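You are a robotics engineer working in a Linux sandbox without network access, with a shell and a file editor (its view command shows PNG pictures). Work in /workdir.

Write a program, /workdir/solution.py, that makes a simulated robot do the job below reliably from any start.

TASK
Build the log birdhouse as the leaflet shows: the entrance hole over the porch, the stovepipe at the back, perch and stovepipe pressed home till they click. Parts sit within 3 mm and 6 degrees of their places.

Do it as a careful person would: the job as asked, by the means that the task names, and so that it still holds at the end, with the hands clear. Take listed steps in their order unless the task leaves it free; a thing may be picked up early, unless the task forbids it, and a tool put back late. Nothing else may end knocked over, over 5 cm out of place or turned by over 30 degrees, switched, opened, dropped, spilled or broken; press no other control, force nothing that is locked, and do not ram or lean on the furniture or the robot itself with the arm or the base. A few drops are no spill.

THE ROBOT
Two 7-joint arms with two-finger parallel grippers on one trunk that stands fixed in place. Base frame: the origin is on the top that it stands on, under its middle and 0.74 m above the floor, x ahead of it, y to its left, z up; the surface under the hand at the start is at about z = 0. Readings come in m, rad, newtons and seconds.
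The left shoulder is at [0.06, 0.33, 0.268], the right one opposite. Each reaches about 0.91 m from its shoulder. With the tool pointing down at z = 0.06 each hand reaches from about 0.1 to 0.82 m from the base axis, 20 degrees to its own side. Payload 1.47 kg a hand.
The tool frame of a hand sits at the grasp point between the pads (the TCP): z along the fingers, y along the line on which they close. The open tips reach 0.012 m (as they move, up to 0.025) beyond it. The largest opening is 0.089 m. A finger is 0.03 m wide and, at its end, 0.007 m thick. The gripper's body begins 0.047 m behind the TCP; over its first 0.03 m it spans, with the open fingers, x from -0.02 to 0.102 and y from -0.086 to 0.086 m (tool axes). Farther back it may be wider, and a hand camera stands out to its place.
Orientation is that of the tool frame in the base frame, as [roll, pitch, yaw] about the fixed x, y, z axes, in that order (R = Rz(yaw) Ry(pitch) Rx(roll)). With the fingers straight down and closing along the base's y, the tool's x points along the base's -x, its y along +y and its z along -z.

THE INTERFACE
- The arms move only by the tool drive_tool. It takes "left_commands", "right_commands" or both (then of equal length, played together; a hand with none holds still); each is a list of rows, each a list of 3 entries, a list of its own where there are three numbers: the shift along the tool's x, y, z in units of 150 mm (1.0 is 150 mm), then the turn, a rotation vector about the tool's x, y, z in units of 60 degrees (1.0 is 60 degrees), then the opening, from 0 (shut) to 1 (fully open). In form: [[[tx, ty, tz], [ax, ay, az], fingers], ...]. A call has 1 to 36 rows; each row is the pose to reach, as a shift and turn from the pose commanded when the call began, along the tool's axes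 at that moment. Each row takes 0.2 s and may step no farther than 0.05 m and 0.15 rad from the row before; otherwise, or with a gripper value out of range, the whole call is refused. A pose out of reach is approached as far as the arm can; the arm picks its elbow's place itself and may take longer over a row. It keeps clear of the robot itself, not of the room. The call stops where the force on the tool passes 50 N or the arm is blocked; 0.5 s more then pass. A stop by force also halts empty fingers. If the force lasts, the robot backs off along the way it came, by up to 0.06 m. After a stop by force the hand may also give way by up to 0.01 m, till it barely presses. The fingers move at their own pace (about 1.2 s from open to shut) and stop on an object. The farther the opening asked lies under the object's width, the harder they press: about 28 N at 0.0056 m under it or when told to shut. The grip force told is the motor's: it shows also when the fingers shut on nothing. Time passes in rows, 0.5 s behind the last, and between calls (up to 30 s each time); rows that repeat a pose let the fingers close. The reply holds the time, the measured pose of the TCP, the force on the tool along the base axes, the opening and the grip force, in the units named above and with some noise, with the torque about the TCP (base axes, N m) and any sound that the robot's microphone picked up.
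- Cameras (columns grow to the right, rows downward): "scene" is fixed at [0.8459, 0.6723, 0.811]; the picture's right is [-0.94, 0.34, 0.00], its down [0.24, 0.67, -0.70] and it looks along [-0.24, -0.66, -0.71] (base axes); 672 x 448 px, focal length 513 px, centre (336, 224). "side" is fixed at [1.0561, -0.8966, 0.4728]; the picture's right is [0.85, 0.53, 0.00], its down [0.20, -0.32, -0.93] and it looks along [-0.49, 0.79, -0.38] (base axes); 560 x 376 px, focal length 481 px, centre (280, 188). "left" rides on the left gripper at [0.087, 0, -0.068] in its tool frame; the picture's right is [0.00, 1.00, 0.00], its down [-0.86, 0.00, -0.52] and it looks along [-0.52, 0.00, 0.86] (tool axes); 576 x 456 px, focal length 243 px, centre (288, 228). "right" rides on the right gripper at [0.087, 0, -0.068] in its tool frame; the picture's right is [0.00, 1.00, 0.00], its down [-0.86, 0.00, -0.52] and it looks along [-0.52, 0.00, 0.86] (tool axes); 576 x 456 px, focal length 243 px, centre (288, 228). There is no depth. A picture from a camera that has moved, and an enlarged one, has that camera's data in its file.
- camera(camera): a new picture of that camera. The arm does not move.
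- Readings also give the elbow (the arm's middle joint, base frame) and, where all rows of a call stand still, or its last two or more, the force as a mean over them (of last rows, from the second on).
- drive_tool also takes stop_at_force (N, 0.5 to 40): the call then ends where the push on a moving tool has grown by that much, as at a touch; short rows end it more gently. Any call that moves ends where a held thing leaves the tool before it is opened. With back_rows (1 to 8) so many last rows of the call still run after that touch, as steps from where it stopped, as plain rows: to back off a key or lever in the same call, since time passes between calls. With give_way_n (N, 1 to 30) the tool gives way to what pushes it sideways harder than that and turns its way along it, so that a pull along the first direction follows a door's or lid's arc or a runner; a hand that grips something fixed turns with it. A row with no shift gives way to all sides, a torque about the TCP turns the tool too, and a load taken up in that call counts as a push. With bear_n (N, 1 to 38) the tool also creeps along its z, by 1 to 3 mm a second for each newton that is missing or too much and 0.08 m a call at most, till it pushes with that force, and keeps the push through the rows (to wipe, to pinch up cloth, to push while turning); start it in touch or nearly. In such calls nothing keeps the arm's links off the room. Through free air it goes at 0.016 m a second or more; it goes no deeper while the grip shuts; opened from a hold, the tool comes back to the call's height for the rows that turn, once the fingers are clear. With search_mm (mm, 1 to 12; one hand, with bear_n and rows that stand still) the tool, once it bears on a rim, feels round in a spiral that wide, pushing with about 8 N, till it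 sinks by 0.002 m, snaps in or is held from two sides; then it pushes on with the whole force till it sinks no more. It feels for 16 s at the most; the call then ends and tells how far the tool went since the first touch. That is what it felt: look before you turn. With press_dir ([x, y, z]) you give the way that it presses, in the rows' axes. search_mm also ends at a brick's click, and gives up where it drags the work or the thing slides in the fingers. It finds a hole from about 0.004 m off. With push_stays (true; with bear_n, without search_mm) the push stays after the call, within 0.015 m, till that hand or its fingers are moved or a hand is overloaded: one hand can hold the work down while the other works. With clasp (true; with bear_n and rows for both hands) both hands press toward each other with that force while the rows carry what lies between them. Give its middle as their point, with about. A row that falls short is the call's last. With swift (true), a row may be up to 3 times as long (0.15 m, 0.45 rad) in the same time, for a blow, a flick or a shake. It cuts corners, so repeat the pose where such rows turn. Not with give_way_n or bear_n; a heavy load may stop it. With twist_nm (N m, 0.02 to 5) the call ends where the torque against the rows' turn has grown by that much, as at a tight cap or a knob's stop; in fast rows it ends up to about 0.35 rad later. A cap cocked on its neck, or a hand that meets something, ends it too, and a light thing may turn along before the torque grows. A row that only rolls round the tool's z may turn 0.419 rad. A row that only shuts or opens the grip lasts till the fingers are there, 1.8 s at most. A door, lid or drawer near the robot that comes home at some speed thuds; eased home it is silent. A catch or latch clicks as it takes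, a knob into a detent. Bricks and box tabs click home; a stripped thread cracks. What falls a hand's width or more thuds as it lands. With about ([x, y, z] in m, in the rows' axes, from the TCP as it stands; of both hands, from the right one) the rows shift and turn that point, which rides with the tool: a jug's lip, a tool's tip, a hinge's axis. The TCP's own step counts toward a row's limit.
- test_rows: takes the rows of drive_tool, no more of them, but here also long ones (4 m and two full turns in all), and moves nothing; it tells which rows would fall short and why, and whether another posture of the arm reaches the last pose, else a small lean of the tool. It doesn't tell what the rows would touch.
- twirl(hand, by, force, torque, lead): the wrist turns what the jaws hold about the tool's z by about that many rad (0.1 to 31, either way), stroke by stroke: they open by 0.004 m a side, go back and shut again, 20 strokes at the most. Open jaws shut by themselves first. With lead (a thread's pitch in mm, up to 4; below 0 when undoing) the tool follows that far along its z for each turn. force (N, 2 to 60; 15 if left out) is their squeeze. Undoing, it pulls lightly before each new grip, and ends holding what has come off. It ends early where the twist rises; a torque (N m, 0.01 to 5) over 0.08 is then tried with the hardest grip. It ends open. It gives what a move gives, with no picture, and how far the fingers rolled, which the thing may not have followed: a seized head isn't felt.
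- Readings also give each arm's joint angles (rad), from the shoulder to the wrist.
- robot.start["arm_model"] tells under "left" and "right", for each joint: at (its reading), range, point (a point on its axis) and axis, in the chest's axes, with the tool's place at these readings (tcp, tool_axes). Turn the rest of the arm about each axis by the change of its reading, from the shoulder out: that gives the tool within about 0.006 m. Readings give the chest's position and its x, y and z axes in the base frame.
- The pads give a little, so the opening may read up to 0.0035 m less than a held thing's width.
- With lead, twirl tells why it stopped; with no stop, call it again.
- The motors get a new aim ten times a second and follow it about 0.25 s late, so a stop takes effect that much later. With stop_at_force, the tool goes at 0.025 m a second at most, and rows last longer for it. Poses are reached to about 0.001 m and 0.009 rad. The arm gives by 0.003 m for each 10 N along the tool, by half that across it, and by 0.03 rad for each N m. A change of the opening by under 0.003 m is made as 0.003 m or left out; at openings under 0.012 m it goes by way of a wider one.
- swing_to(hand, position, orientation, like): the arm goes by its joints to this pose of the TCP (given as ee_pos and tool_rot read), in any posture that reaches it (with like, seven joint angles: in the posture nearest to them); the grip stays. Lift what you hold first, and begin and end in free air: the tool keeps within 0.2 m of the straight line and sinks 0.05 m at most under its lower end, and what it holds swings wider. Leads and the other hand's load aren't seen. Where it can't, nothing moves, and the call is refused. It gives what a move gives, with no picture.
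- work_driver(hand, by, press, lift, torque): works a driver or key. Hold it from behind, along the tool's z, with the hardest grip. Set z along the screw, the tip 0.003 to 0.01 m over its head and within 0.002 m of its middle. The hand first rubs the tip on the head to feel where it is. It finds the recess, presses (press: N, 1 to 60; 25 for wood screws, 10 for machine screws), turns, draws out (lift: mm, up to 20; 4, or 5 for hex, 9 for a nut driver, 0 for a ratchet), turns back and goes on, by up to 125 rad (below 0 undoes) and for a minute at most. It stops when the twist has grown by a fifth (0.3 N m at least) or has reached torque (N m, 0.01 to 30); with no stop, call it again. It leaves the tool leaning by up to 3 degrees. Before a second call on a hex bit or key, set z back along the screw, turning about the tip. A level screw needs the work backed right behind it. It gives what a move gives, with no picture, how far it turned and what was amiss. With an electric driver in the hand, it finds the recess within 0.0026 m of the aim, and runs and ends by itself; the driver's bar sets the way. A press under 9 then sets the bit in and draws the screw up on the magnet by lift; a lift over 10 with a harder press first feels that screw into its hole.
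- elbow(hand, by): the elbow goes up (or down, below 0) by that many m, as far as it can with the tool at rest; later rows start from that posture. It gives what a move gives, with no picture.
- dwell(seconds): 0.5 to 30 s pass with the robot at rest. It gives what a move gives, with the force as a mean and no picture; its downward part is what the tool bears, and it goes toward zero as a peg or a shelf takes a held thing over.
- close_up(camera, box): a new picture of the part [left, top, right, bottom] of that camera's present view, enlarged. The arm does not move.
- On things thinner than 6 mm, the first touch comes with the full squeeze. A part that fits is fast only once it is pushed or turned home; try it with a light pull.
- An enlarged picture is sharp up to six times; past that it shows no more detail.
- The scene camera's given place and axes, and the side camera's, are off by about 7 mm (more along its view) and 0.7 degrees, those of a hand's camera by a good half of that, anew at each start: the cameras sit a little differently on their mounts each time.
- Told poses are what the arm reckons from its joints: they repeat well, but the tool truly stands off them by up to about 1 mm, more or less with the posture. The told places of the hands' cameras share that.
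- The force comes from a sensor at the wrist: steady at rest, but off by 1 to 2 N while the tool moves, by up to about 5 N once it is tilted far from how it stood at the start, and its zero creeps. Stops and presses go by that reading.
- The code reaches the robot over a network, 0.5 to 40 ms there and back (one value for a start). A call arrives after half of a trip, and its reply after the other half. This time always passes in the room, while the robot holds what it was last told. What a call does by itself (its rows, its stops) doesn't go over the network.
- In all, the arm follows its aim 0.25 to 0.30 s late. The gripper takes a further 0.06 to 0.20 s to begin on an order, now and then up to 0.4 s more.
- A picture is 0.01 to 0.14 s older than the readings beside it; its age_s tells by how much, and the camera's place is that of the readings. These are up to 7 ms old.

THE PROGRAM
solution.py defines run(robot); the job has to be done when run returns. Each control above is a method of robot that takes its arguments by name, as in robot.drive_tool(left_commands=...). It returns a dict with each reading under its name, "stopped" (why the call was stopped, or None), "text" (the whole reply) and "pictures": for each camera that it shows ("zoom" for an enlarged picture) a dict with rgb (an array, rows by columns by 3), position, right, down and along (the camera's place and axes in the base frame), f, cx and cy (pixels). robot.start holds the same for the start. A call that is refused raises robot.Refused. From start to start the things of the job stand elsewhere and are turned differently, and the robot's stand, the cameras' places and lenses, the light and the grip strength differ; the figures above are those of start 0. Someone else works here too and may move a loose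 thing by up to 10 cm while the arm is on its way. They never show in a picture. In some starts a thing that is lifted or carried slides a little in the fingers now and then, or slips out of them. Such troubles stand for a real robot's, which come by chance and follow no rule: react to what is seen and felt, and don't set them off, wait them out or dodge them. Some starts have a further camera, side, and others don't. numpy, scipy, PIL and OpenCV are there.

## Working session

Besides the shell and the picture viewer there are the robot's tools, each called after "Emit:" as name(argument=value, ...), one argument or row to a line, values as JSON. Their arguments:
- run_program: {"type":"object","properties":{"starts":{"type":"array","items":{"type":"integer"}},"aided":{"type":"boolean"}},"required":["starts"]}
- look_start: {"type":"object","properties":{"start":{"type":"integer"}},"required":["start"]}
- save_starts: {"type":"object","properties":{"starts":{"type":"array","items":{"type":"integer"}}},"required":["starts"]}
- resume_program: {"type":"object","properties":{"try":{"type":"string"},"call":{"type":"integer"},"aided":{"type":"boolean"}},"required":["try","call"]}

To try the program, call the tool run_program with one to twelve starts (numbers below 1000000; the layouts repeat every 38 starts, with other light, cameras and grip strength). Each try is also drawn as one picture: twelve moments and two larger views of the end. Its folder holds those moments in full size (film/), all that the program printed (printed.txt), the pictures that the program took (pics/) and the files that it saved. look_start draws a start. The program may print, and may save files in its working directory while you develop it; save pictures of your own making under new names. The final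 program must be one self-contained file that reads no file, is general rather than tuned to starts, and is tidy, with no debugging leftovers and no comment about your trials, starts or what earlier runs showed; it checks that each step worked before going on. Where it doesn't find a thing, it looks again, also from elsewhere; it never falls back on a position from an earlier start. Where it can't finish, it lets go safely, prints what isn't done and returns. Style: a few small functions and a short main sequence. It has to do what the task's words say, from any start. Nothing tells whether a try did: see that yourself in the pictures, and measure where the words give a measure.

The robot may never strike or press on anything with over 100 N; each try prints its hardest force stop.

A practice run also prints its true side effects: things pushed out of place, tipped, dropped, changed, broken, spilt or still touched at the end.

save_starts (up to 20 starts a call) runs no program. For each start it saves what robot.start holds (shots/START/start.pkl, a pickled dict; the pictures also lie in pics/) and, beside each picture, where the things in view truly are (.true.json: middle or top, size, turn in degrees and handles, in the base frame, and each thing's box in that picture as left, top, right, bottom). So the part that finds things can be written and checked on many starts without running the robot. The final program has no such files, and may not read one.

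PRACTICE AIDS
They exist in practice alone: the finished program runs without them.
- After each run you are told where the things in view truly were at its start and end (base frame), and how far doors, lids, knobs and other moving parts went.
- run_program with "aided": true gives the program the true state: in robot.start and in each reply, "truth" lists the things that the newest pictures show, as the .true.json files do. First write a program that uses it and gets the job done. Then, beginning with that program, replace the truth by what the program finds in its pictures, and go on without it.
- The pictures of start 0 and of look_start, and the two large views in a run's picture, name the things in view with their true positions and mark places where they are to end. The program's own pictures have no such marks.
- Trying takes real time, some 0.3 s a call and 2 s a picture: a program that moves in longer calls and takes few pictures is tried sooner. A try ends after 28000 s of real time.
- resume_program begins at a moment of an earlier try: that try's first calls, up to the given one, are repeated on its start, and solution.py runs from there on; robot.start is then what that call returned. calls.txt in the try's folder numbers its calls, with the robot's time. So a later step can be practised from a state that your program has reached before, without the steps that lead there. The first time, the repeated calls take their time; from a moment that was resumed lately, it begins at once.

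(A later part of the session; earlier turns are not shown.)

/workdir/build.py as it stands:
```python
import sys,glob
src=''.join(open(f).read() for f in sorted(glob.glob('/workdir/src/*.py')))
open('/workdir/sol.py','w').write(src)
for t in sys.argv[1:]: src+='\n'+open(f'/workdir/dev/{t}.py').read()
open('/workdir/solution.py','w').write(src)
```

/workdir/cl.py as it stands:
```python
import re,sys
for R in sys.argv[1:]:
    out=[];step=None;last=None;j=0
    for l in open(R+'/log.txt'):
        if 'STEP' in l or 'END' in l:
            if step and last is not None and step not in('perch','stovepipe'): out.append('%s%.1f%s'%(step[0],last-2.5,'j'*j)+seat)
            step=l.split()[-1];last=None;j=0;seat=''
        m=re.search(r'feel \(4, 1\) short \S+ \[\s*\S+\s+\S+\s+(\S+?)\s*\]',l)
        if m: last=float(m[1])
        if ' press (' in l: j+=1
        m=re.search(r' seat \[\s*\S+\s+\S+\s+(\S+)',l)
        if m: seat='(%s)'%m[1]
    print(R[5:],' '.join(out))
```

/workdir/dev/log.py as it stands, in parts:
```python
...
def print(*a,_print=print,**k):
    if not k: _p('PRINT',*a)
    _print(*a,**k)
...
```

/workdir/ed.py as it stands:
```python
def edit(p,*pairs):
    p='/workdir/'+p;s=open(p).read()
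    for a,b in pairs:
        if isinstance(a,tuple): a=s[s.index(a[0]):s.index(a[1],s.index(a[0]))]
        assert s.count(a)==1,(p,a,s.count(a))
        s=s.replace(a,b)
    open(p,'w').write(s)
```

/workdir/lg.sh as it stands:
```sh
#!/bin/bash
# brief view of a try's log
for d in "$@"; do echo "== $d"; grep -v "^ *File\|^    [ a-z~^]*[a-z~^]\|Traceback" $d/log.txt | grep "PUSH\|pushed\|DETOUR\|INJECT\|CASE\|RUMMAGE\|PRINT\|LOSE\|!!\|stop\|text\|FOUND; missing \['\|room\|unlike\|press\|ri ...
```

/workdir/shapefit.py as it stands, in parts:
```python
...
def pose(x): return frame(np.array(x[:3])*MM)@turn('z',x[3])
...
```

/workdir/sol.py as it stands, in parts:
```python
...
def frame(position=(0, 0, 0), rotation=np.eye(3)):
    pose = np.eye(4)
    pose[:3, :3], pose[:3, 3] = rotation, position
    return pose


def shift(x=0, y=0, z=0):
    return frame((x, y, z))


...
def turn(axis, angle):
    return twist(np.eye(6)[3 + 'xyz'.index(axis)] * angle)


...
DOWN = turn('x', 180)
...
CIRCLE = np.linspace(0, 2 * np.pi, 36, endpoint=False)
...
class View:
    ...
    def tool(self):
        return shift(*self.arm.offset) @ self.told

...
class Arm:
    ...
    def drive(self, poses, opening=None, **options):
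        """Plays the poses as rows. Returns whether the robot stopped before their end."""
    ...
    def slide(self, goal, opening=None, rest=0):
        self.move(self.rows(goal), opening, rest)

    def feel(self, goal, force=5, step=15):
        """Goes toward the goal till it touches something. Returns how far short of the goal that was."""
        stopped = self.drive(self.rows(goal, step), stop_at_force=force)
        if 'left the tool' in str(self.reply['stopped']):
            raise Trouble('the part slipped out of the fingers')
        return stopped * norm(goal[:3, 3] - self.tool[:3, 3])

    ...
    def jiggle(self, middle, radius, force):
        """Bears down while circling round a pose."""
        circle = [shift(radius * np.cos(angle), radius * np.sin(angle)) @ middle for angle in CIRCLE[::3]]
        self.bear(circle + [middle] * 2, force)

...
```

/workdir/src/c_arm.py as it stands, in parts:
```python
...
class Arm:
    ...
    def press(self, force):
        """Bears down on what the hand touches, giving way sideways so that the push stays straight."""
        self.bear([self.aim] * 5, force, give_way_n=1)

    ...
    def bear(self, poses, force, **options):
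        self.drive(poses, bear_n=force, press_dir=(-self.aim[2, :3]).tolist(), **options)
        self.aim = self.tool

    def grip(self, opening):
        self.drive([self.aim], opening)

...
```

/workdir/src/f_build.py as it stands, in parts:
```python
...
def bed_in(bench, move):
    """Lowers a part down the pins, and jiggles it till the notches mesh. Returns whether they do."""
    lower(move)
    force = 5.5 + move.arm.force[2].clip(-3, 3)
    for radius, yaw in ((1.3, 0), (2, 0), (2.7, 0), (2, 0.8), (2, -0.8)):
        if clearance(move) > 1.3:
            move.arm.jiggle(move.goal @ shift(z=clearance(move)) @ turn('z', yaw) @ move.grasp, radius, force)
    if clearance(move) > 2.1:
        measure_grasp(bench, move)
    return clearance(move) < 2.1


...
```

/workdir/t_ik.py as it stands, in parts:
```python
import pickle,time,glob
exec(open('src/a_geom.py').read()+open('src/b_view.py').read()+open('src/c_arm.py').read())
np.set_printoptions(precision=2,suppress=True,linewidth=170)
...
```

Emit:
run_program(
  starts=[53,55,56,57],
  aided=true,
)

```text
start 53: the program ran to its end; ended at 1480 s after 932 calls; force stops 0; side effects: none; picture: runs/049_start53/film.png
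truly, at the start (base frame, m): split sill log middle [0.686, 0.0, 0.014], turned 90.0 degrees; split sill log middle [0.634, 0.0, 0.014], turned 90.0 degrees; notched log middle [0.67, -0.2, 0.02], turned 90.0 degrees; notched log middle [0.67, -0.37, 0.02], turned 90.0 degrees; notched log middle [0.616, -0.2, 0.02], turned 90.0 degrees; notched log middle [0.617, -0.397, 0.02], turned 80.0 degrees; notched log middle [0.562, -0.2, 0.02], turned 90.0 degrees; notched log middle [0.562, -0.37, 0.02], turned 90.0 degrees; notched log middle [0.508, -0.2, 0.02], turned 90.0 degrees; notched log middle [0.508, -0.37, 0.02], turned 90.0 degrees; notched log middle [0.454, -0.2, 0.02], turned 90.0 degrees; notched log middle [0.454, -0.37, 0.02], turned 90.0 degrees; notched log middle [0.349, -0.111, 0.011], turned -90.0 degrees; notched log middle [0.4, -0.37, 0.02], turned 90.0 degrees; entrance gable middle [0.465, 0.135, 0.049], turned 180.0 degrees; plain gable middle [0.465, 0.195, 0.049], turned 180.0 degrees
truly, at the end (base frame, m): split sill log middle [0.466, 0.048, 0.026], turned 0.0 degrees; split sill log middle [0.466, -0.048, 0.026], turned 0.0 degrees; notched log middle [0.417, 0.0, 0.054], turned 90.0 degrees; notched log middle [0.465, 0.047, 0.086], turned 0.0 degrees; notched log middle [0.514, 0.0, 0.054], turned 89.0 degrees; notched log middle [0.465, -0.049, 0.086], turned -180.0 degrees; notched log middle [0.466, -0.048, 0.043], turned 0.0 degrees; notched log middle [0.514, 0.0, 0.075], turned -90.0 degrees; notched log middle [0.514, 0.0, 0.032], turned -90.0 degrees; notched log middle [0.465, -0.048, 0.065], turned 179.0 degrees; notched log middle [0.418, 0.0, 0.032], turned 90.0 degrees; notched log middle [0.466, 0.047, 0.065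], turned 180.0 degrees; notched log middle [0.465, 0.048, 0.043], turned 0.0 degrees; notched log middle [0.418, 0.0, 0.075], turned 90.0 degrees; entrance gable middle [0.514, 0.001, 0.126], turned 90.0 degrees; plain gable middle [0.416, 0.0, 0.126], turned 90.0 degrees
perch: injected
sill: injected
sill: the sill is not where it was
sill: the sill is not where it was
sill: injected
sill: the fingers met something beside the sill
sill: the fingers met something beside the sill
sill: the sill did not go all the way down
log: the log is not where it was
log: injected
log: injected
log: injected
END real 2175 leant 0

start 55: the program ran to its end; ended at 1245 s after 822 calls; force stops 0; side effects: none; picture: runs/049_start55/film.png
truly, at the start (base frame, m): split sill log middle [0.686, -0.05, 0.014], turned 90.0 degrees; split sill log middle [0.634, -0.05, 0.014], turned 90.0 degrees; notched log middle [0.687, -0.211, 0.02], turned -69.0 degrees; notched log middle [0.67, -0.42, 0.02], turned 90.0 degrees; notched log middle [0.616, -0.25, 0.02], turned 90.0 degrees; notched log middle [0.616, -0.42, 0.02], turned 90.0 degrees; notched log middle [0.562, -0.25, 0.02], turned 90.0 degrees; notched log middle [0.562, -0.42, 0.02], turned 90.0 degrees; notched log middle [0.508, -0.25, 0.02], turned 90.0 degrees; notched log middle [0.508, -0.42, 0.02], turned 90.0 degrees; notched log middle [0.454, -0.25, 0.02], turned 90.0 degrees; notched log middle [0.448, -0.427, 0.02], turned 88.0 degrees; notched log middle [0.4, -0.25, 0.02], turned 90.0 degrees; notched log middle [0.4, -0.42, 0.02], turned 90.0 degrees; entrance gable middle [0.586, 0.148, 0.049], turned -85.0 degrees; plain gable middle [0.393, 0.118, 0.049], turned 105.0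 degrees
truly, at the end (base frame, m): split sill log middle [0.465, -0.003, 0.026], turned -1.0 degrees; split sill log middle [0.465, -0.098, 0.026], turned 0.0 degrees; notched log middle [0.418, -0.05, 0.054], turned 90.0 degrees; notched log middle [0.465, -0.098, 0.086], turned 180.0 degrees; notched log middle [0.513, -0.05, 0.054], turned -90.0 degrees; notched log middle [0.465, -0.002, 0.086], turned 179.0 degrees; notched log middle [0.465, -0.098, 0.043], turned 0.0 degrees; notched log middle [0.513, -0.05, 0.075], turned -90.0 degrees; notched log middle [0.513, -0.051, 0.032], turned 90.0 degrees; notched log middle [0.465, -0.002, 0.065], turned 180.0 degrees; notched log middle [0.465, -0.002, 0.043], turned 0.0 degrees; notched log middle [0.417, -0.05, 0.075], turned -90.0 degrees; notched log middle [0.417, -0.05, 0.032], turned 90.0 degrees; notched log middle [0.464, -0.099, 0.065], turned -180.0 degrees; entrance gable middle [0.512, -0.051, 0.126], turned -90.0 degrees; plain gable middle [0.417, -0.049, 0.126], turned 89.0 degrees
perch: injected
sill: injected
sill: the sill is not where it was
log: injected
log: the log has slipped too far in the fingers
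log: injected
roof: injected
END real 1746 leant 0

start 56: the program ran to its end; ended at 2067 s after 1283 calls; force stops 0; side effects: none; picture: runs/049_start56/film.png
truly, at the start (base frame, m): split sill log middle [0.692, -0.116, 0.014], turned 74.0 degrees; split sill log middle [0.634, -0.05, 0.014], turned 90.0 degrees; notched log middle [0.729, -0.314, 0.011], turned -87.0 degrees; notched log middle [0.689, -0.511, 0.018], turned 63.0 degrees; notched log middle [0.616, -0.25, 0.02], turned 90.0 degrees; notched log middle [0.616, -0.42, 0.02], turned 90.0 degrees; notched log middle [0.554, -0.225, 0.02], turned 82.0 degrees; notched log middle [0.562, -0.42, 0.02], turned 90.0 degrees; notched log middle [0.508, -0.25, 0.02], turned 90.0 degrees; notched log middle [0.522, -0.457, 0.02], turned -93.0 degrees; notched log middle [0.454, -0.25, 0.02], turned 90.0 degrees; notched log middle [0.454, -0.42, 0.02], turned 90.0 degrees; notched log middle [0.4, -0.25, 0.02], turned 90.0 degrees; notched log middle [0.4, -0.42, 0.02], turned 90.0 degrees; entrance gable middle [0.465, 0.085, 0.049], turned -180.0 degrees; plain gable middle [0.461, 0.197, 0.049], turned -135.0 degrees
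truly, at the end (base frame, m): split sill log middle [0.464, -0.002, 0.026], turned 0.0 degrees; split sill log middle [0.464, -0.097, 0.026], turned 0.0 degrees; notched log middle [0.464, -0.097, 0.087], turned 0.0 degrees; notched log middle [0.416, -0.049, 0.076], turned -90.0 degrees; notched log middle [0.512, -0.049, 0.054], turned -90.0 degrees; notched log middle [0.464, -0.097, 0.065], turned -179.0 degrees; notched log middle [0.512, -0.05, 0.032], turned -90.0 degrees; notched log middle [0.464, -0.001, 0.065], turned 180.0 degrees; notched log middle [0.464, -0.097, 0.043], turned 0.0 degrees; notched log middle [0.512, -0.049, 0.076], turned 90.0 degrees; notched log middle [0.464, -0.002, 0.043], turned 0.0 degrees; notched log middle [0.416, -0.049, 0.054], turned -90.0 degrees; notched log middle [0.417, -0.05, 0.032], turned 90.0 degrees; notched log middle [0.463, -0.001, 0.087], turned 180.0 degrees; entrance gable middle [0.512, -0.049, 0.127], turned 90.0 degrees; plain gable middle [0.415, -0.049, 0.127], turned 90.0 degrees
log: injected
log: the log is not where it was
log: the log is not where it was
log: the log is not where it was
entrance gable: injected
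roof: injected
roof: the roof was not found
roof: the roof was not found
roof: the roof was not found
roof: the roof was not found
roof: the roof was not found
roof: the roof was not found
Stopped: the roof could not be put in. Not put in: roof, stovepipe.
END real 2694 leant 0

start 57: the program ran to its end; ended at 1303 s after 839 calls; force stops 0; side effects: none; picture: runs/049_start57/film.png
truly, at the start (base frame, m): split sill log middle [0.686, 0.0, 0.014], turned 90.0 degrees; split sill log middle [0.634, -0.029, 0.014], turned 91.0 degrees; notched log middle [0.67, -0.2, 0.02], turned 90.0 degrees; notched log middle [0.696, -0.459, 0.019], turned -80.0 degrees; notched log middle [0.616, -0.2, 0.02], turned 90.0 degrees; notched log middle [0.616, -0.37, 0.02], turned 90.0 degrees; notched log middle [0.562, -0.2, 0.02], turned 90.0 degrees; notched log middle [0.562, -0.37, 0.02], turned 90.0 degrees; notched log middle [0.508, -0.2, 0.02], turned 90.0 degrees; notched log middle [0.508, -0.37, 0.02], turned 90.0 degrees; notched log middle [0.454, -0.2, 0.02], turned 90.0 degrees; notched log middle [0.455, -0.439, 0.02], turned -74.0 degrees; notched log middle [0.4, -0.2, 0.02], turned 90.0 degrees; notched log middle [0.391, -0.312, 0.02], turned 13.0 degrees; entrance gable middle [0.465, 0.135, 0.049], turned -180.0 degrees; plain gable middle [0.649, 0.391, 0.049], turned 99.0 degrees
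truly, at the end (base frame, m): split sill log middle [0.465, -0.048, 0.026], turned 0.0 degrees; split sill log middle [0.465, 0.047, 0.026], turned 0.0 degrees; notched log middle [0.465, 0.047, 0.065], turned 0.0 degrees; notched log middle [0.465, -0.048, 0.086], turned 180.0 degrees; notched log middle [0.513, 0.0, 0.054], turned 90.0 degrees; notched log middle [0.417, -0.001, 0.075], turned -90.0 degrees; notched log middle [0.465, -0.048, 0.043], turned 0.0 degrees; notched log middle [0.514, -0.001, 0.075], turned -90.0 degrees; notched log middle [0.465, 0.048, 0.043], turned 0.0 degrees; notched log middle [0.466, -0.049, 0.065], turned 180.0 degrees; notched log middle [0.513, -0.001, 0.032], turned -91.0 degrees; notched log middle [0.465, 0.047, 0.086], turned 0.0 degrees; notched log middle [0.417, 0.0, 0.032], turned 90.0 degrees; notched log middle [0.417, 0.0, 0.054], turned 89.0 degrees; entrance gable middle [0.513, -0.001, 0.126], turned 90.0 degrees; plain gable middle [0.417, 0.0, 0.126], turned 89.0 degrees
sill: injected
log: the log is not where it was
log: injected
plain gable: injected
stovepipe: injected
END real 2072 leant 0
```

```bash
cd /workdir; W=230 N=160 ./lg.sh runs/049_start56 | grep -v "press\|rim\|stop:" | tail -44 | head -34; python3 cl.py runs/049*
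```

```text
 320  507s RUMMAGE log [415.1 -72.9  30. ] (array([ 351.4, -126. ,   15.7]), '0.90')
 320  507s CASE 308 views 4 truth [('tched log', 351, -126, 16, -73.0, 150)] found [('log', 351, -126, 16, 107, 26)]
 447  702s DETOUR log right w22 cost 8.9 at [ 351.4 -126.    15.7] to [ 550.  -200.    23.8] tilt 9/33 G [-55.  -12.   18.3] open 32 real 1080
 473  753s PRINT log: the log is not where it was
 495  779s DETOUR log right w22 cost 18.3 at [ 728.  -314.6   10.7] to [ 560.  -380.    23.8] tilt 0/32 G [-0.  21.8  1.3] open 32 real 1229
 499  806s PRINT log: the log is not where it was
 499  806s DETOUR log right w22 cost 15.5 at [ 729.6 -314.8   10.7] to [ 560.  -380.    19.8] tilt 15/20 G [-55.  -21.1   5.8] open 27 real 1276
 526  867s PRINT log: the log is not where it was
 580  940s INJECT gable [512.  -45.7 122.5] f 0.84
 580  940s PRINT entrance gable: injected
 583  948s LOSE gable [499.8  89.4  33.7]
 598  965s RUMMAGE gable [499.8  89.4  30. ] (array([484.8,  89.3,  18.8]), '0.70')
 598  965s CASE 585 views 4 truth [('nce gable', 484, 89, 49, 180.0, 0)] found [('gable', 485, 89, 48, 1, 0)]
 682 1104s INJECT roof [471.9   5.  176.3] f 0.82
 682 1104s PRINT roof: injected
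 682 1104s LOSE roof [471.9   5.  176.3]
 696 1120s RUMMAGE roof [471.9   5.   30. ] None
 723 1171s LOSE stovepipe [572.6 147.1  15.5]
 735 1195s RUMMAGE stovepipe [ 450.4 -124.3   30. ] (array([451.3, -30.5,  87.6]), '0.60')
 791 1271s FOUND; missing ['roof'] [('st', 451, -30, 88, 0)]
 791 1271s CASE 684 views 32 truth [] found [('stovepipe', 466, -22, 81, 29, 21)]
 791 1271s PRINT roof: the roof was not found
 804 1298s RUMMAGE roof [471.9   5.   30. ] None
 889 1428s FOUND; missing ['roof'] []
 889 1428s CASE 791 views 28 truth [] found []
 889 1428s PRINT roof: the roof was not found
 902 1453s RUMMAGE roof [471.9   5.   30. ] None
 987 1593s FOUND; missing ['roof'] []
 987 1593s CASE 889 views 28 truth [] found []
 987 1593s PRINT roof: the roof was not found
1000 1622s RUMMAGE roof [471.9   5.   30. ] None
1085 1750s FOUND; missing ['roof'] []
1085 1750s CASE 987 views 28 truth [] found []
1085 1750s PRINT roof: the roof was not found
049_start53 s-0.2(-1.) s-0.6(-0.6) l-1.0(-0.) l-0.1(-0.4) l-0.9(-0.5) l-0.8(-0.7) l-1.1(-0.4) l-0.8(-0.9) l-0.7(-0.3) l-0.7(-0.1) l-0.4(-0.2) l-0.4(-0.1) l-0.3(0.6) l-0.6(-0.3) g4.5(0.7) g0.2(0.1) r0.5(-0.9)
049_start55 s0.5(-0.2) s-0.2(-0.1) l1.6(-0.7) l-0.6(0.1) l0.4(0.3) l-0.3(0.4) l1.5(-0.1) l0.2(-0.3) l-0.2(0.5) l0.1(0.6) l0.7(0.4) l0.3(0.1) l0.3(0.7) l0.5(0.5) g-0.2(0.1) g-0.4(0.4) r0.7(-0.6)
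049_start56 s-0.1(-0.1) s-3.1(-0.3) l-0.5(-0.4) l-0.3(-0.2) l-0.8(-0.3) l-0.6(-0.3) l-0.5(-0.2) l-0.9(-0.4) l-0.2(0.1) l-0.6(0.) l0.0(0.3) l0.7(0.2) l0.2(-0.3) l0.3(-0.) g0.4(-0.1) g7.6(-0.5) r-2.0
049_start57 s0.0(0.5) s0.1(0.2) l0.0(0.1) l-0.5(-0.1) l4.4(-0.2) l4.4(0.1) l-0.1(-0.1) l2.0(0.2) l4.3(-0.1) l4.8(-0.1) l-0.3(0.6) l0.2(0.2) l0.1(0.3) l-0.8(-0.) g-0.2(0.2) g0.0(-0.5) r0.5(-0.9)
```

View /workdir/runs/049_start56/film.png

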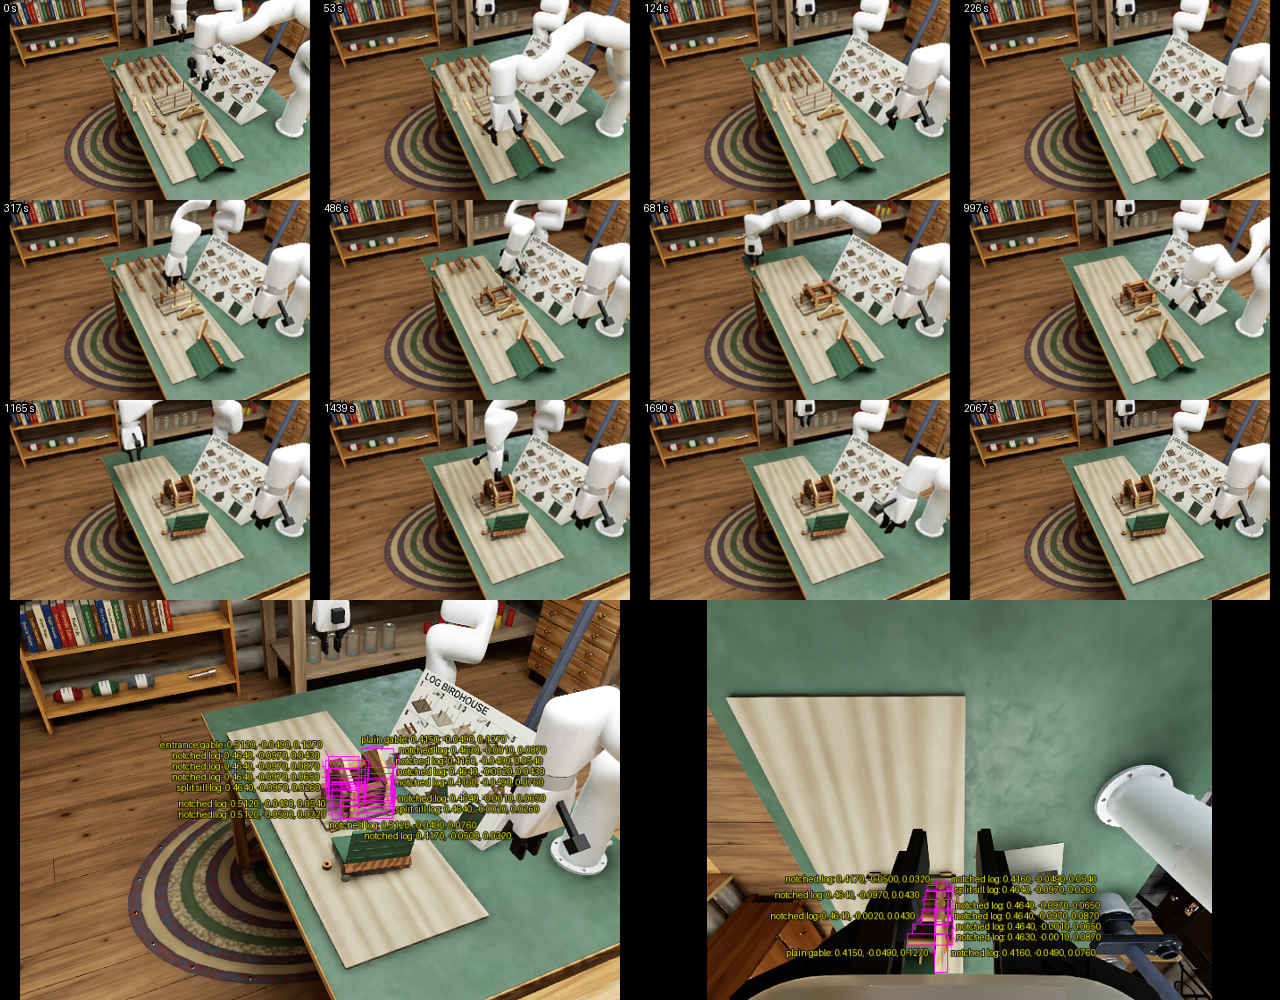

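```bash
cd /workdir && sed -i "s/' press (' in l/' press [' in l/" cl.py; python3 cl.py runs/049*; W=200 N=160 ./lg.sh runs/049_start53 | grep -v "press\|rim\|stop:" | sed -n 8,48p
```

```text
049_start53 s-0.2(-1.) s-0.6jjjjjjjjjjjjjjj(-0.6) l-1.0(-0.) l-0.1(-0.4) l-0.9(-0.5) l-0.8(-0.7) l-1.1(-0.4) l-0.8(-0.9) l-0.7(-0.3) l-0.7(-0.1) l-0.4(-0.2) l-0.4(-0.1) l-0.3(0.6) l-0.6(-0.3) g4.5j(0.7) g0.2(0.1) r0.5(-0.9)
049_start55 s0.5(-0.2) s-0.2(-0.1) l1.6j(-0.7) l-0.6(0.1) l0.4(0.3) l-0.3(0.4) l1.5j(-0.1) l0.2(-0.3) l-0.2(0.5) l0.1(0.6) l0.7(0.4) l0.3(0.1) l0.3(0.7) l0.5(0.5) g-0.2(0.1) g-0.4(0.4) r0.7(-0.6)
049_start56 s-0.1(-0.1) s-3.1(-0.3) l-0.5(-0.4) l-0.3(-0.2) l-0.8(-0.3) l-0.6(-0.3) l-0.5(-0.2) l-0.9(-0.4) l-0.2(0.1) l-0.6(0.) l0.0(0.3) l0.7(0.2) l0.2(-0.3) l0.3(-0.) g0.4(-0.1) g7.6jj(-0.5) r-2.0
049_start57 s0.0(0.5) s0.1(0.2) l0.0(0.1) l-0.5(-0.1) l4.4j(-0.2) l4.4j(0.1) l-0.1(-0.1) l2.0jjjjj(0.2) l4.3jj(-0.1) l4.8j(-0.1) l-0.3(0.6) l0.2(0.2) l0.1(0.3) l-0.8(-0.) g-0.2(0.2) g0.0(-0.5) r0.5(-0.9)
 151  262s INJECT sill [537.7  30.8 111. ] f 0.60
 151  262s PRINT sill: injected
 151  262s LOSE sill [537.7  30.8 111. ]
 169  285s RUMMAGE sill [537.7  30.8  30. ] (array([562.8,  41.8,  30.9]), '0.93')
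 169  285s CASE 153 views 4 truth [(' sill log', 562, 41, 26, 140.0, 180)] found [('sill', 563, 42, 25, 140, 178)]
 169  285s DETOUR-PASS sill left w22 cost 6.1 at [562.8  41.8  30.6] to [630.   0. 220.] tilt 2/86 G [ -0.    0.  -18.9] open 32 real 425
 214  377s PRINT sill: the sill is not where it was
 242  416s LOSE sill [636.3   0.5   9. ]
 242  416s PRINT sill: the sill is not where it was
 252  428s RUMMAGE sill [636.3   0.5  30. ] (array([684.2, -11.4,   7.9]), '0.83')
 252  428s CASE 242 views 3 truth [(' sill log', 683, -12, 14, 90.0, 0)] found [('sill', 684, -11, 14, 91, 0)]
 266  462s    !! heard thud
 267  463s INJECT sill [579.9 -26.3 111.2] f 0.41
 267  463s PRINT sill: injected
 267  463s LOSE sill [579.9 -26.3 111.2]
 281  480s RUMMAGE sill [579.9 -26.3  30. ] (array([602.4, -37.4,  17.6]), '0.93')
 281  480s CASE 269 views 4 truth [(' sill log', 602, -37, 24, 50.0, 11)] found [('sill', 604, -37, 24, 50, 11)]
 288  507s PRINT sill: the fingers met something beside the sill
 288  507s LOSE sill [602.8 -37.1  21.3]
 303  526s RUMMAGE sill [602.8 -37.1  30. ] (array([602.4, -36.6,  17.3]), '0.94')
 303  526s CASE 290 views 4 truth [(' sill log', 602, -37, 24, 50.0, 10)] found [('sill', 604, -37, 22, 50, 14)]
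 310  551s PRINT sill: the fingers met something beside the sill
 310  551s LOSE sill [603.4 -37.6  22.2]
 325  571s RUMMAGE sill [603.4 -37.6  30. ] (array([602.5, -36.5,  17.6]), '0.92')
 325  571s CASE 312 views 4 truth [(' sill log', 602, -37, 24, 50.0, 10)] found [('sill', 604, -37, 23, 50, 15)]
 368  671s PRINT sill: the sill did not go all the way down
 433  774s PRINT log: the log is not where it was
 504  878s INJECT log [475.2 -61.3 121.7] f 0.81
 504  878s PRINT log: injected
 504  878s LOSE log [475.2 -61.3 121.7]
 518  895s RUMMAGE log [475.2 -61.3  30. ] (array([ 508.8, -184.3,   18.4]), '0.96')
 518  895s CASE 506 views 4 truth [('tched log', 506, -185, 20, 11.0, 180)] found [('log', 509, -184, 19, 11, 0)]
 583  996s INJECT log [432.  -10.9 121.8] f 0.89
 583  996s PRINT log: injected
 583  996s LOSE log [432.  -10.9 121.8]
 597 1013s RUMMAGE log [432.  -10.9  30. ] (array([446. , -22.3,  62.3]), '0.85')
 597 1013s CASE 585 views 4 truth [('tched log', 445, -22, 64, 90.0, 0)] found [('log', 446, -22, 62, 90, 2)]
 718 1187s INJECT log [416.8 -38.7 123.3] f 0.85
 718 1187s PRINT log: injected
 718 1187s LOSE log [416.8 -38.7 123.3]
 732 1204s RUMMAGE log [416.8 -38.7  30. ] (array([318.4, -53.5,   9.3]), '0.96')
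```

```bash
cd /workdir && cat src/b_zsearch.py
```

```text
# ---------------------------------------------------------------- searching pictures for parts

def hues(rgb):
    """Redness, yellowness and brightness."""
    red, green, blue = np.moveaxis(np.log(rgb + 12), -1, 0)
    return np.stack([red - green, green - blue, green], -1)


def level(xs, ys, z):
    return np.stack(np.broadcast_arrays(xs[:, None], ys[None], float(z)), -1)


def board_colour(views):
    """The commonest hues in the middle of the table."""
    middle = level(np.arange(380, 700, 5), np.arange(-400, 400, 5), 10)
    return np.median(np.concatenate([hues(pixels(v.rgb, v.project(middle)))[v.shows(middle)] for v in views]), 0)


@functools.lru_cache(24)
def tints(view):
    """How well each pixel fits each material, judged against the colour of the board."""
    red, yellow, light = np.moveaxis(hues(view.rgb) - view.arm.board_colour.astype(np.float32), -1, 0)
    bark, green = ramp(red, 0.06, 0.18), ramp(-red, 0.14, 0.24)
    return {'bark': bark, 'green': green, 'dark': ramp(-light, 0.5, 1.0),
            'plank': ramp(yellow - red, 0.03, 0.14) * (1 - green),
            'pale': ramp(light + yellow, -0.1, 0.5) * (1 - bark) * (1 - green),
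            'spot': ramp(cv2.morphologyEx(light, cv2.MORPH_BLACKHAT, np.ones((11, 11))), 0.2, 0.6),
            'steel': ramp(-yellow - 0.25 * light, 0.1, 0.22) * ramp(red, 0.08, 0.02) * (1 - green)}


# Patches on and beside each part, mirrored in y: material, height over the table, weight, range of x, range of y.
PATCHES = {
    'base': [('bark', z, 0.15, (x - 3, x + 3), (45, 51)) for x in (-PIN, PIN) for z in (25, 45)]
            + [('dark', 20, 0.6, (97, 103), (0, 3)), ('bark', 20, -1, (70, 120), (8, 70)),
               ('bark', 20, -1, (-35, 35), (0, 70)), ('green', 20, -1, (-70, 120), (0, 70))],
    'leaflet': [('green', 0, -0.5, (-12, -2), (0, 208)), ('green', 0, 0.5, (2, 12), (0, 208)),
                ('green', 0, -0.3, (-40, -2), (185, 208)), ('green', 0, 0.3, (-40, 0), (214, 240))],
    'roof': [('bark', 94, 0.6, (-80, 80), (0, 6)), ('green', 50, 0.4, (-74, 74), (28, 50)),
             ('bark', 94, -0.5, (-100, 100), (18, 30)), ('bark', 94, -0.15, (90, 100), (0, 6)),
             ('bark', 94, -0.15, (-100, -90), (0, 6))],
    'gable': [('plank', 40, 0.4, (-54, 54), (0, 4)), ('plank', 70, 0.4, (-18, 18), (0, 4)),
              ('bark', 18, 0.4, (-68, 68), (6, 11)), ('plank', 70, -0.3, (30, 70), (0, 4)),
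              ('plank', 70, -0.3, (-70, -30), (0, 4)), ('bark', 18, -0.25, (75, 83), (0, 8)),
              ('bark', 18, -0.25, (-83, -75), (0, 8))],
    'fallen gable': [('bark', 20, 0.5, (-8, 8), (0, 68)), ('plank', 20, 0.5, (14, 28), (16, 44)),
                     ('plank', 18, 0.3, (44, 56), (0, 10)), ('plank', 18, -0.4, (46, 66), (38, 66)),
                     ('bark', 20, -0.3, (14, 28), (16, 44)), ('bark', 20, -0.3, (-19, -14), (0, 68))],
    'log': [('spot', 20, 0.25, (x - 2, x + 2), (0, 2)) for x in (-PIN, PIN)]
           + [('bark', 17, 1, (-68, 68), (0, 8)), ('bark', 17, -0.5, (-68, 68), (14, 19)),
              ('bark', 17, -0.3, (75, 83), (0, 8)), ('bark', 17, -0.3, (-83, -75), (0, 8))],
    'sill': [('spot', 14, 0.25, (x - 2, x + 2), (0, 2)) for x in (-PIN, PIN)]
            + [('pale', 14, 1.4, (-68, 68), (0, 8)), ('pale', 10, -0.8, (-68, 68), (13, 17)),
               ('pale', 12, -0.3, (73, 80), (0, 8)), ('pale', 12, -0.3, (-80, -73), (0, 8))],
    'perch': [('bark', 18, 0.8, (-4, 68), (0, 5)), ('bark', 19, 0.2, (63, 70), (6, 10)),
              ('bark', 18, -0.6, (-10, 55), (10, 14)), ('bark', 18, -0.15, (74, 80), (0, 8)),
              ('bark', 18, -0.15, (-20, -13), (0, 6))],
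    'stovepipe': [('steel', 17, 1.2, (1, 31), (0, 6)), ('steel', 17, -0.6, (-10, 42), (14, 22)),
                  ('steel', 17, -0.4, (-14, -5), (0, 10)), ('steel', 17, -0.4, (40, 49), (0, 10))],
}
RESTING = {'base': 20, 'leaflet': 0, 'roof': 9, 'gable': 19.5, 'fallen gable': 20, 'log': 18, 'sill': 9, 'perch': 16,
           'stovepipe': 16}
YAWS = {'base': range(0, 360, 4), 'leaflet': range(-40, 41, 2), 'roof': range(0, 180, 5), 'gable': range(0, 180, 5),
        'fallen gable': range(0, 360, 5), 'log': range(0, 180, 5), 'sill': range(0, 180, 5),
        'perch': range(0, 360, 10), 'stovepipe': range(0, 360, 15)}
TABLE = ((280, 750), (-570, 545))


def tint_maps(kind, views, xs, ys, lift):
    """Plans of the table, merged from the views, for each material and height in the part's patches."""
    maps = {}
    for z in {patch[1] for patch in PATCHES[kind]}:
        cells = level(xs, ys, z + lift)
        looks = [(v, v.project(cells), v.shows(cells, -1e3) * norm(cells - v.camera[:3, 3], axis=-1) ** -4)
                 for v in views]
        for tint in {patch[0] for patch in PATCHES[kind] if patch[1] == z}:
            total = sum(pixels(tints(v)[tint], places) * weight for v, places, weight in looks)
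            maps[tint, z] = np.float32(total / (sum(weight for _, _, weight in looks) + 1e-12))
    return maps


def likenesses(kind, maps, yaw, half):
    """For each cell of the plans, how well the part's patches fit there when it is turned so."""
    stencils = {key: np.zeros((2 * half + 1, 2 * half + 1), np.float32) for key in maps}
    for tint, z, weight, along, across in PATCHES[kind]:
        patch = level(np.arange(*along) + 0.5, np.arange(*across) + 0.5, 0).reshape(-1, 3)
        cells = np.rint(carry(turn('z', yaw), np.r_[patch, patch * (1, -1, 1)]) / 2).astype(int) + half
        np.add.at(stencils[tint, z], (cells[:, 0], cells[:, 1]), weight / len(cells))
    return sum(cv2.filter2D(maps[key], -1, stencils[key], borderType=cv2.BORDER_CONSTANT) for key in maps)


def spots(kind, views, area, lift=0):
    """The poses on the table or so high over it, likeliest first, at which the views show the part's colours."""
    reach = max(abs(v) for patch in PATCHES[kind] for v in patch[3] + patch[4]) + 40
    xs, ys = (np.arange(low - reach, high + reach, 2.0) for low, high in area)
    maps, half = tint_maps(kind, views, xs, ys, lift), reach // 2
    best, best_yaw = np.full((len(xs), len(ys)), -9.0), np.zeros((len(xs), len(ys)))
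    for yaw in YAWS[kind]:
        score = likenesses(kind, maps, yaw, half)
        best_yaw[score > best] = yaw
        best = np.maximum(best, score)
    peaks = (best == cv2.dilate(best, np.ones((11, 11)))) & (best > 0.15)
    rows, columns = np.nonzero(peaks[half:-half, half:-half])
    found = sorted(zip(rows + half, columns + half), key=lambda cell: -best[cell])
    return [(best[i, j], shift(xs[i], ys[j], RESTING[kind] + lift) @ turn('z', best_yaw[i, j])) for i, j in found]
```

```bash
cd /workdir && awk '$1>=325 && $1<=392' runs/049_start53/log.txt | grep -v " bed\|press" | cut -c1-165 | head -40; python3 build.py log
```

```text
 325  571s RUMMAGE sill [603.4 -37.6  30. ] (array([602.5, -36.5,  17.6]), '0.92')
 325  571s FOUND; missing [] [('si', 602, -36, 18, 13)]
 325  571s CASE 312 views 4 truth [(' sill log', 602, -37, 24, 50.0, 10)] found [('sill', 604, -37, 23, 50, 15)]
 325  571s FETCH sill right w22 cost 5.9 at [602.5 -36.5  17.6] to [466.7 -48.1  20. ] tilt 14/12 G [26.4 -0.  27.4] open 32 real 735
 328  588s  refine sill sup 0.80 [-0.4 -0.2  2.  -4.5  0.4 -0.2] z 19.5 roll 9
 330  590s  refine sill sup 0.86 [ 0.1  0.2 -1.2 -0.6  0.   0. ] z 18.3 roll 8
 331  592s  feel (6,) short 0.0 [-0.4  0.1 -0.3] F [ 1.9  0.  -0.6]
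 332  594s  feel (4, 1) short 0.0 [-0.7 -0.3 -0.6] F [ 2.1  0.3 -0.6]
 335  597s  inhand None gap 22.1 sup 0.87 slip [-0.4 -0.4  2.2  0.4 -0.6  0.5] vs goal [-136.2  -10.6   11.9   12.2   -6.2 -129.7]
 335  597s  fetched None gap 22.1 q3 -0.13
 339  604s  inhand None gap 22.1 sup 0.79 slip [ 0.3  0.1 -1.8 -0.  -3.3 -0.1] vs goal [-1.  -0.5 91.8 -0.  -3.6 -0.3]
 341  606s  inhand None gap 22.1 sup 0.82 slip [-0.   0.   0.  -0.1  0.1  0. ] vs goal [ 0.1  0.  88.7  0.   0.2  0.4]
 344  610s  feel (3.5, 1.5) short 0.0 [0.4 0.8 0. ] F [ 2.1  1.  -0.6]
 345  614s  feel (8,) short 0.0 [ 0.4  0.3 -0.3] F [ 1.8  0.5 -0.6]
 346  616s  feel (4, 1) short 5.6 [0.6 0.  5.6] F [ 2.1  0.3 -0.1]
 352  632s  inhand None gap 22.1 sup 0.67 slip [-0.  -0.   0.2  0.7  0.2  0.1] vs goal [-0.2 -0.1  2.8  0.7  0.3 -0.6]
 353  634s  feel (8,) short 0.0 [-1.5 -1.  -3.7] F [ 1.9  1.1 -0.8]
 354  635s  feel (4, 1) short 5.6 [-1.1 -0.9  5.4] F [ 2.2  1.2 -0.3]
 360  652s  inhand None gap 22.1 sup 0.68 slip [-0.1  0.  -0.   0.4  0.   0.1] vs goal [ 0.6  0.4  2.9  0.5 -0.1 -0.7]
 361  653s  feel (8,) short 0.0 [-0.7 -1.3 -3.2] F [ 1.7  0.8 -0.7]
 362  654s  feel (4, 1) short 6.0 [-0.7 -0.9  5.9] F [ 1.9  0.9 -0.6]
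 368  671s  inhand None gap 22.1 sup 0.73 slip [-0.   0.   0.   0.2  0.  -0.1] vs goal [ 0.4 -0.5  3.   0.2 -0.2 -0.6]
 368  671s PRINT sill: the sill did not go all the way down
 372  680s  feel (8,) short 0.0 [-0.   0.  -0.3] F [ 1.6  0.  -0.7]
 373  683s  feel (4, 1) short 0.0 [0.4 0.1 1. ] F [1.  0.5 0.8]
 375  685s FETCH sill right w22 cost 1.4 at [650.  -20.   10.5] to [466.7 -48.1  20. ] tilt 0/0 G [ 0.   0.  26.9] open 32 real 977
 379  692s  refine sill sup 0.95 [ 0.  -0.1 -1.5 -0.  -0.  -0. ] z 9.0 roll -0
 381  694s  refine sill sup 0.84 [-0.2 -0.2 -0.   0.  -0.  -0. ] z 9.0 roll 0
 382  696s  feel (6,) short 0.0 [0.1 0.1 0.1] F [ 1.2  0.8 -1. ]
 383  698s  feel (4, 1) short 0.0 [0.7 0.1 1.2] F [0.9 0.5 1.3]
 386  701s  inhand None gap 22.1 sup 0.88 slip [-0.4 -0.   0.1 -0.9  0.   0.2] vs goal [184.2  26.8   1.4  -1.1  -0.7  89.9]
 386  701s  fetched None gap 22.1 q3 -0.00
 390  706s  inhand None gap 22.1 sup 0.75 slip [-0.   0.1 -0.   0.4  0.   0.2] vs goal [ 0.3 -1.1 91.   0.2  0.3  0.3]
 392  708s  inhand None gap 22.1 sup 0.75 slip [-0.  -0.  -0.   0.3  0.   0.1] vs goal [ 0.3  0.5 88.7  0.5 -0.3 -0.2]
```

```bash
cd /workdir && cat > dev/x10.py <<'E'
def run(robot):
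    a=Arm(robot,'right');np.set_printoptions(precision=2,suppress=True)
    def say(t): print(t,a.tool[:3,3],a.force,[l for l in a.reply['text'].split('\n') if not l.startswith(('left_','right_','chest','clock'))][:3])
    T=shift(330,-400,70)@turn('z',180)@DOWN@turn('z',180)
    T=frame((320,-420,70),a.tool[:3,:3]);a.slide(T,0,rest=6);say('above')
    a.feel(shift(z=-70)@T,4,5);say('touch');G=a.tool
    a.jiggle(shift(1.5)@G,1.3,6);say('jig')
    a.drive([a.aim]*3);say('still')
    a.jiggle(shift(1.5,0,a.tool[2,3]-G[2,3])@G,1.3,6);say('jig')
    a.jiggle(shift(1.5,0,a.tool[2,3]-G[2,3])@G,1.3,6);say('jig')
    a.jiggle(shift(1.5,0,a.tool[2,3]-G[2,3])@G,1.3,6);say('jig')
    a.drive([shift(z=10)@a.aim]*4);say('up10')
    a.drive([shift(z=10)@a.aim]*4);say('up10')
E
python3 build.py x10
```

```text
(no output)
```

Emit:
run_program(
  starts=[0],
  aided=true,
)

```text
start 0: the program ran to its end; ended at 23 s after 9 calls; force stops 0; side effects: none; picture: runs/050_start0/film.png
truly, at the start (base frame, m): split sill log middle [0.715, 0.001, 0.011], turned -82.0 degrees; split sill log middle [0.634, -0.05, 0.014], turned 90.0 degrees; notched log middle [0.701, -0.251, 0.02], turned 99.0 degrees; notched log middle [0.67, -0.42, 0.02], turned 90.0 degrees; notched log middle [0.616, -0.25, 0.02], turned 90.0 degrees; notched log middle [0.616, -0.42, 0.02], turned 90.0 degrees; notched log middle [0.562, -0.25, 0.02], turned 90.0 degrees; notched log middle [0.562, -0.42, 0.02], turned 90.0 degrees; notched log middle [0.508, -0.25, 0.02], turned 90.0 degrees; notched log middle [0.508, -0.42, 0.02], turned 90.0 degrees; notched log middle [0.454, -0.25, 0.02], turned 90.0 degrees; notched log middle [0.454, -0.42, 0.02], turned 90.0 degrees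; notched log middle [0.368, -0.246, 0.02], turned 72.0 degrees; notched log middle [0.404, -0.446, 0.02], turned -97.0 degrees; entrance gable middle [0.409, 0.078, 0.049], turned -159.0 degrees; plain gable middle [0.566, 0.088, 0.049], turned 173.0 degrees
truly, at the end (base frame, m): split sill log middle [0.715, 0.001, 0.011], turned -82.0 degrees; split sill log middle [0.634, -0.05, 0.014], turned 90.0 degrees; notched log middle [0.701, -0.251, 0.02], turned 99.0 degrees; notched log middle [0.67, -0.42, 0.02], turned 90.0 degrees; notched log middle [0.616, -0.25, 0.02], turned 90.0 degrees; notched log middle [0.616, -0.42, 0.02], turned 90.0 degrees; notched log middle [0.562, -0.25, 0.02], turned 90.0 degrees; notched log middle [0.562, -0.42, 0.02], turned 90.0 degrees; notched log middle [0.508, -0.25, 0.02], turned 90.0 degrees; notched log middle [0.508, -0.42, 0.02], turned 90.0 degrees; notched log middle [0.454, -0.25, 0.02], turned 90.0 degrees; notched log middle [0.454, -0.42, 0.02], turned 90.0 degrees; notched log middle [0.368, -0.246, 0.02], turned 72.0 degrees; notched log middle [0.404, -0.446, 0.02], turned -97.0 degrees; entrance gable middle [0.409, 0.078, 0.049], turned -159.0 degrees; plain gable middle [0.566, 0.088, 0.049], turned 173.0 degrees
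above [ 319.4 -419.2   69.5] [0.1 0.1 0. ] ["right joints allow a turn about the tool's z of: [6.283, -0.524]"]
touch [ 319.3 -419.7   24.6] [-0.1 -0.2  1. ] ["right joints allow a turn about the tool's z of: [6.283, -0.524]", "stopped in row 12 (right hand): the force on the tool changed by as much as was asked; the commanded pose now lies on the row's line, as far along as the tool got"]
jig [ 321.2 -419.1   24.5] [-1.1 -0.8  3.9] ["right joints allow a turn about the tool's z of: [6.283, -0.524]"]
still [ 321.2 -419.1   24.5] [-1.  -0.8  3.6] ["right joints allow a turn about the tool's z of: [6.283, -0.524]"]
jig [ 321.  -419.4   24.5] [0.3 1.2 3.7] ["right joints allow a turn about the tool's z of: [6.283, -0.524]"]
jig [ 321.1 -419.7   24.4] [0.1 1.3 3.4] ["right joints allow a turn about the tool's z of: [6.283, -0.524]"]
jig [ 320.7 -420.    24.4] [-2.4 -0.6  7.6] ["right joints allow a turn about the tool's z of: [6.283, -0.524]"]
up10 [ 320.4 -420.2   33.2] [ 0.   0.  -0.1] ["right joints allow a turn about the tool's z of: [6.283, -0.524]"]
up10 [ 320.2 -420.4   42.5] [0.2 0.1 0.1] ["right joints allow a turn about the tool's z of: [6.283, -0.524]"]
```

```bash
cd /workdir && python3 - <<'E'
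from ed import edit
edit('src/c_arm.py',(("        self.bear([self.aim] * 5, force, give_way_n=1)","    def grip(self"),'''        self.drive([self.aim] * 5, bear_n=force, press_dir=(-self.aim[2, :3]).tolist(), give_way_n=1)
        self.aim = self.tool

    def jiggle(self, middle, radius, force):
        """Bears down while circling round a pose."""
        circle = [shift(radius * np.cos(angle), radius * np.sin(angle)) @ middle for angle in CIRCLE[::3]]
        self.drive(circle + [middle] * 2, bear_n=force, press_dir=(-self.aim[2, :3]).tolist())
        self.aim = shift(z=self.tool[2, 3] - self.aim[2, 3]) @ self.aim

'''))
edit('src/f_build.py',('((1.3, 0), (2, 0), (2.7, 0), (2, 0.8), (2, -0.8))','((1.5, 0), (2.2, 0), (3, 0), (2.4, 0.8), (2.4, -0.8))'))
E
python3 build.py log; grep -n "\.bear(" src/*.py; cp -r src /tmp/src_050
```

```text
(no output)
```

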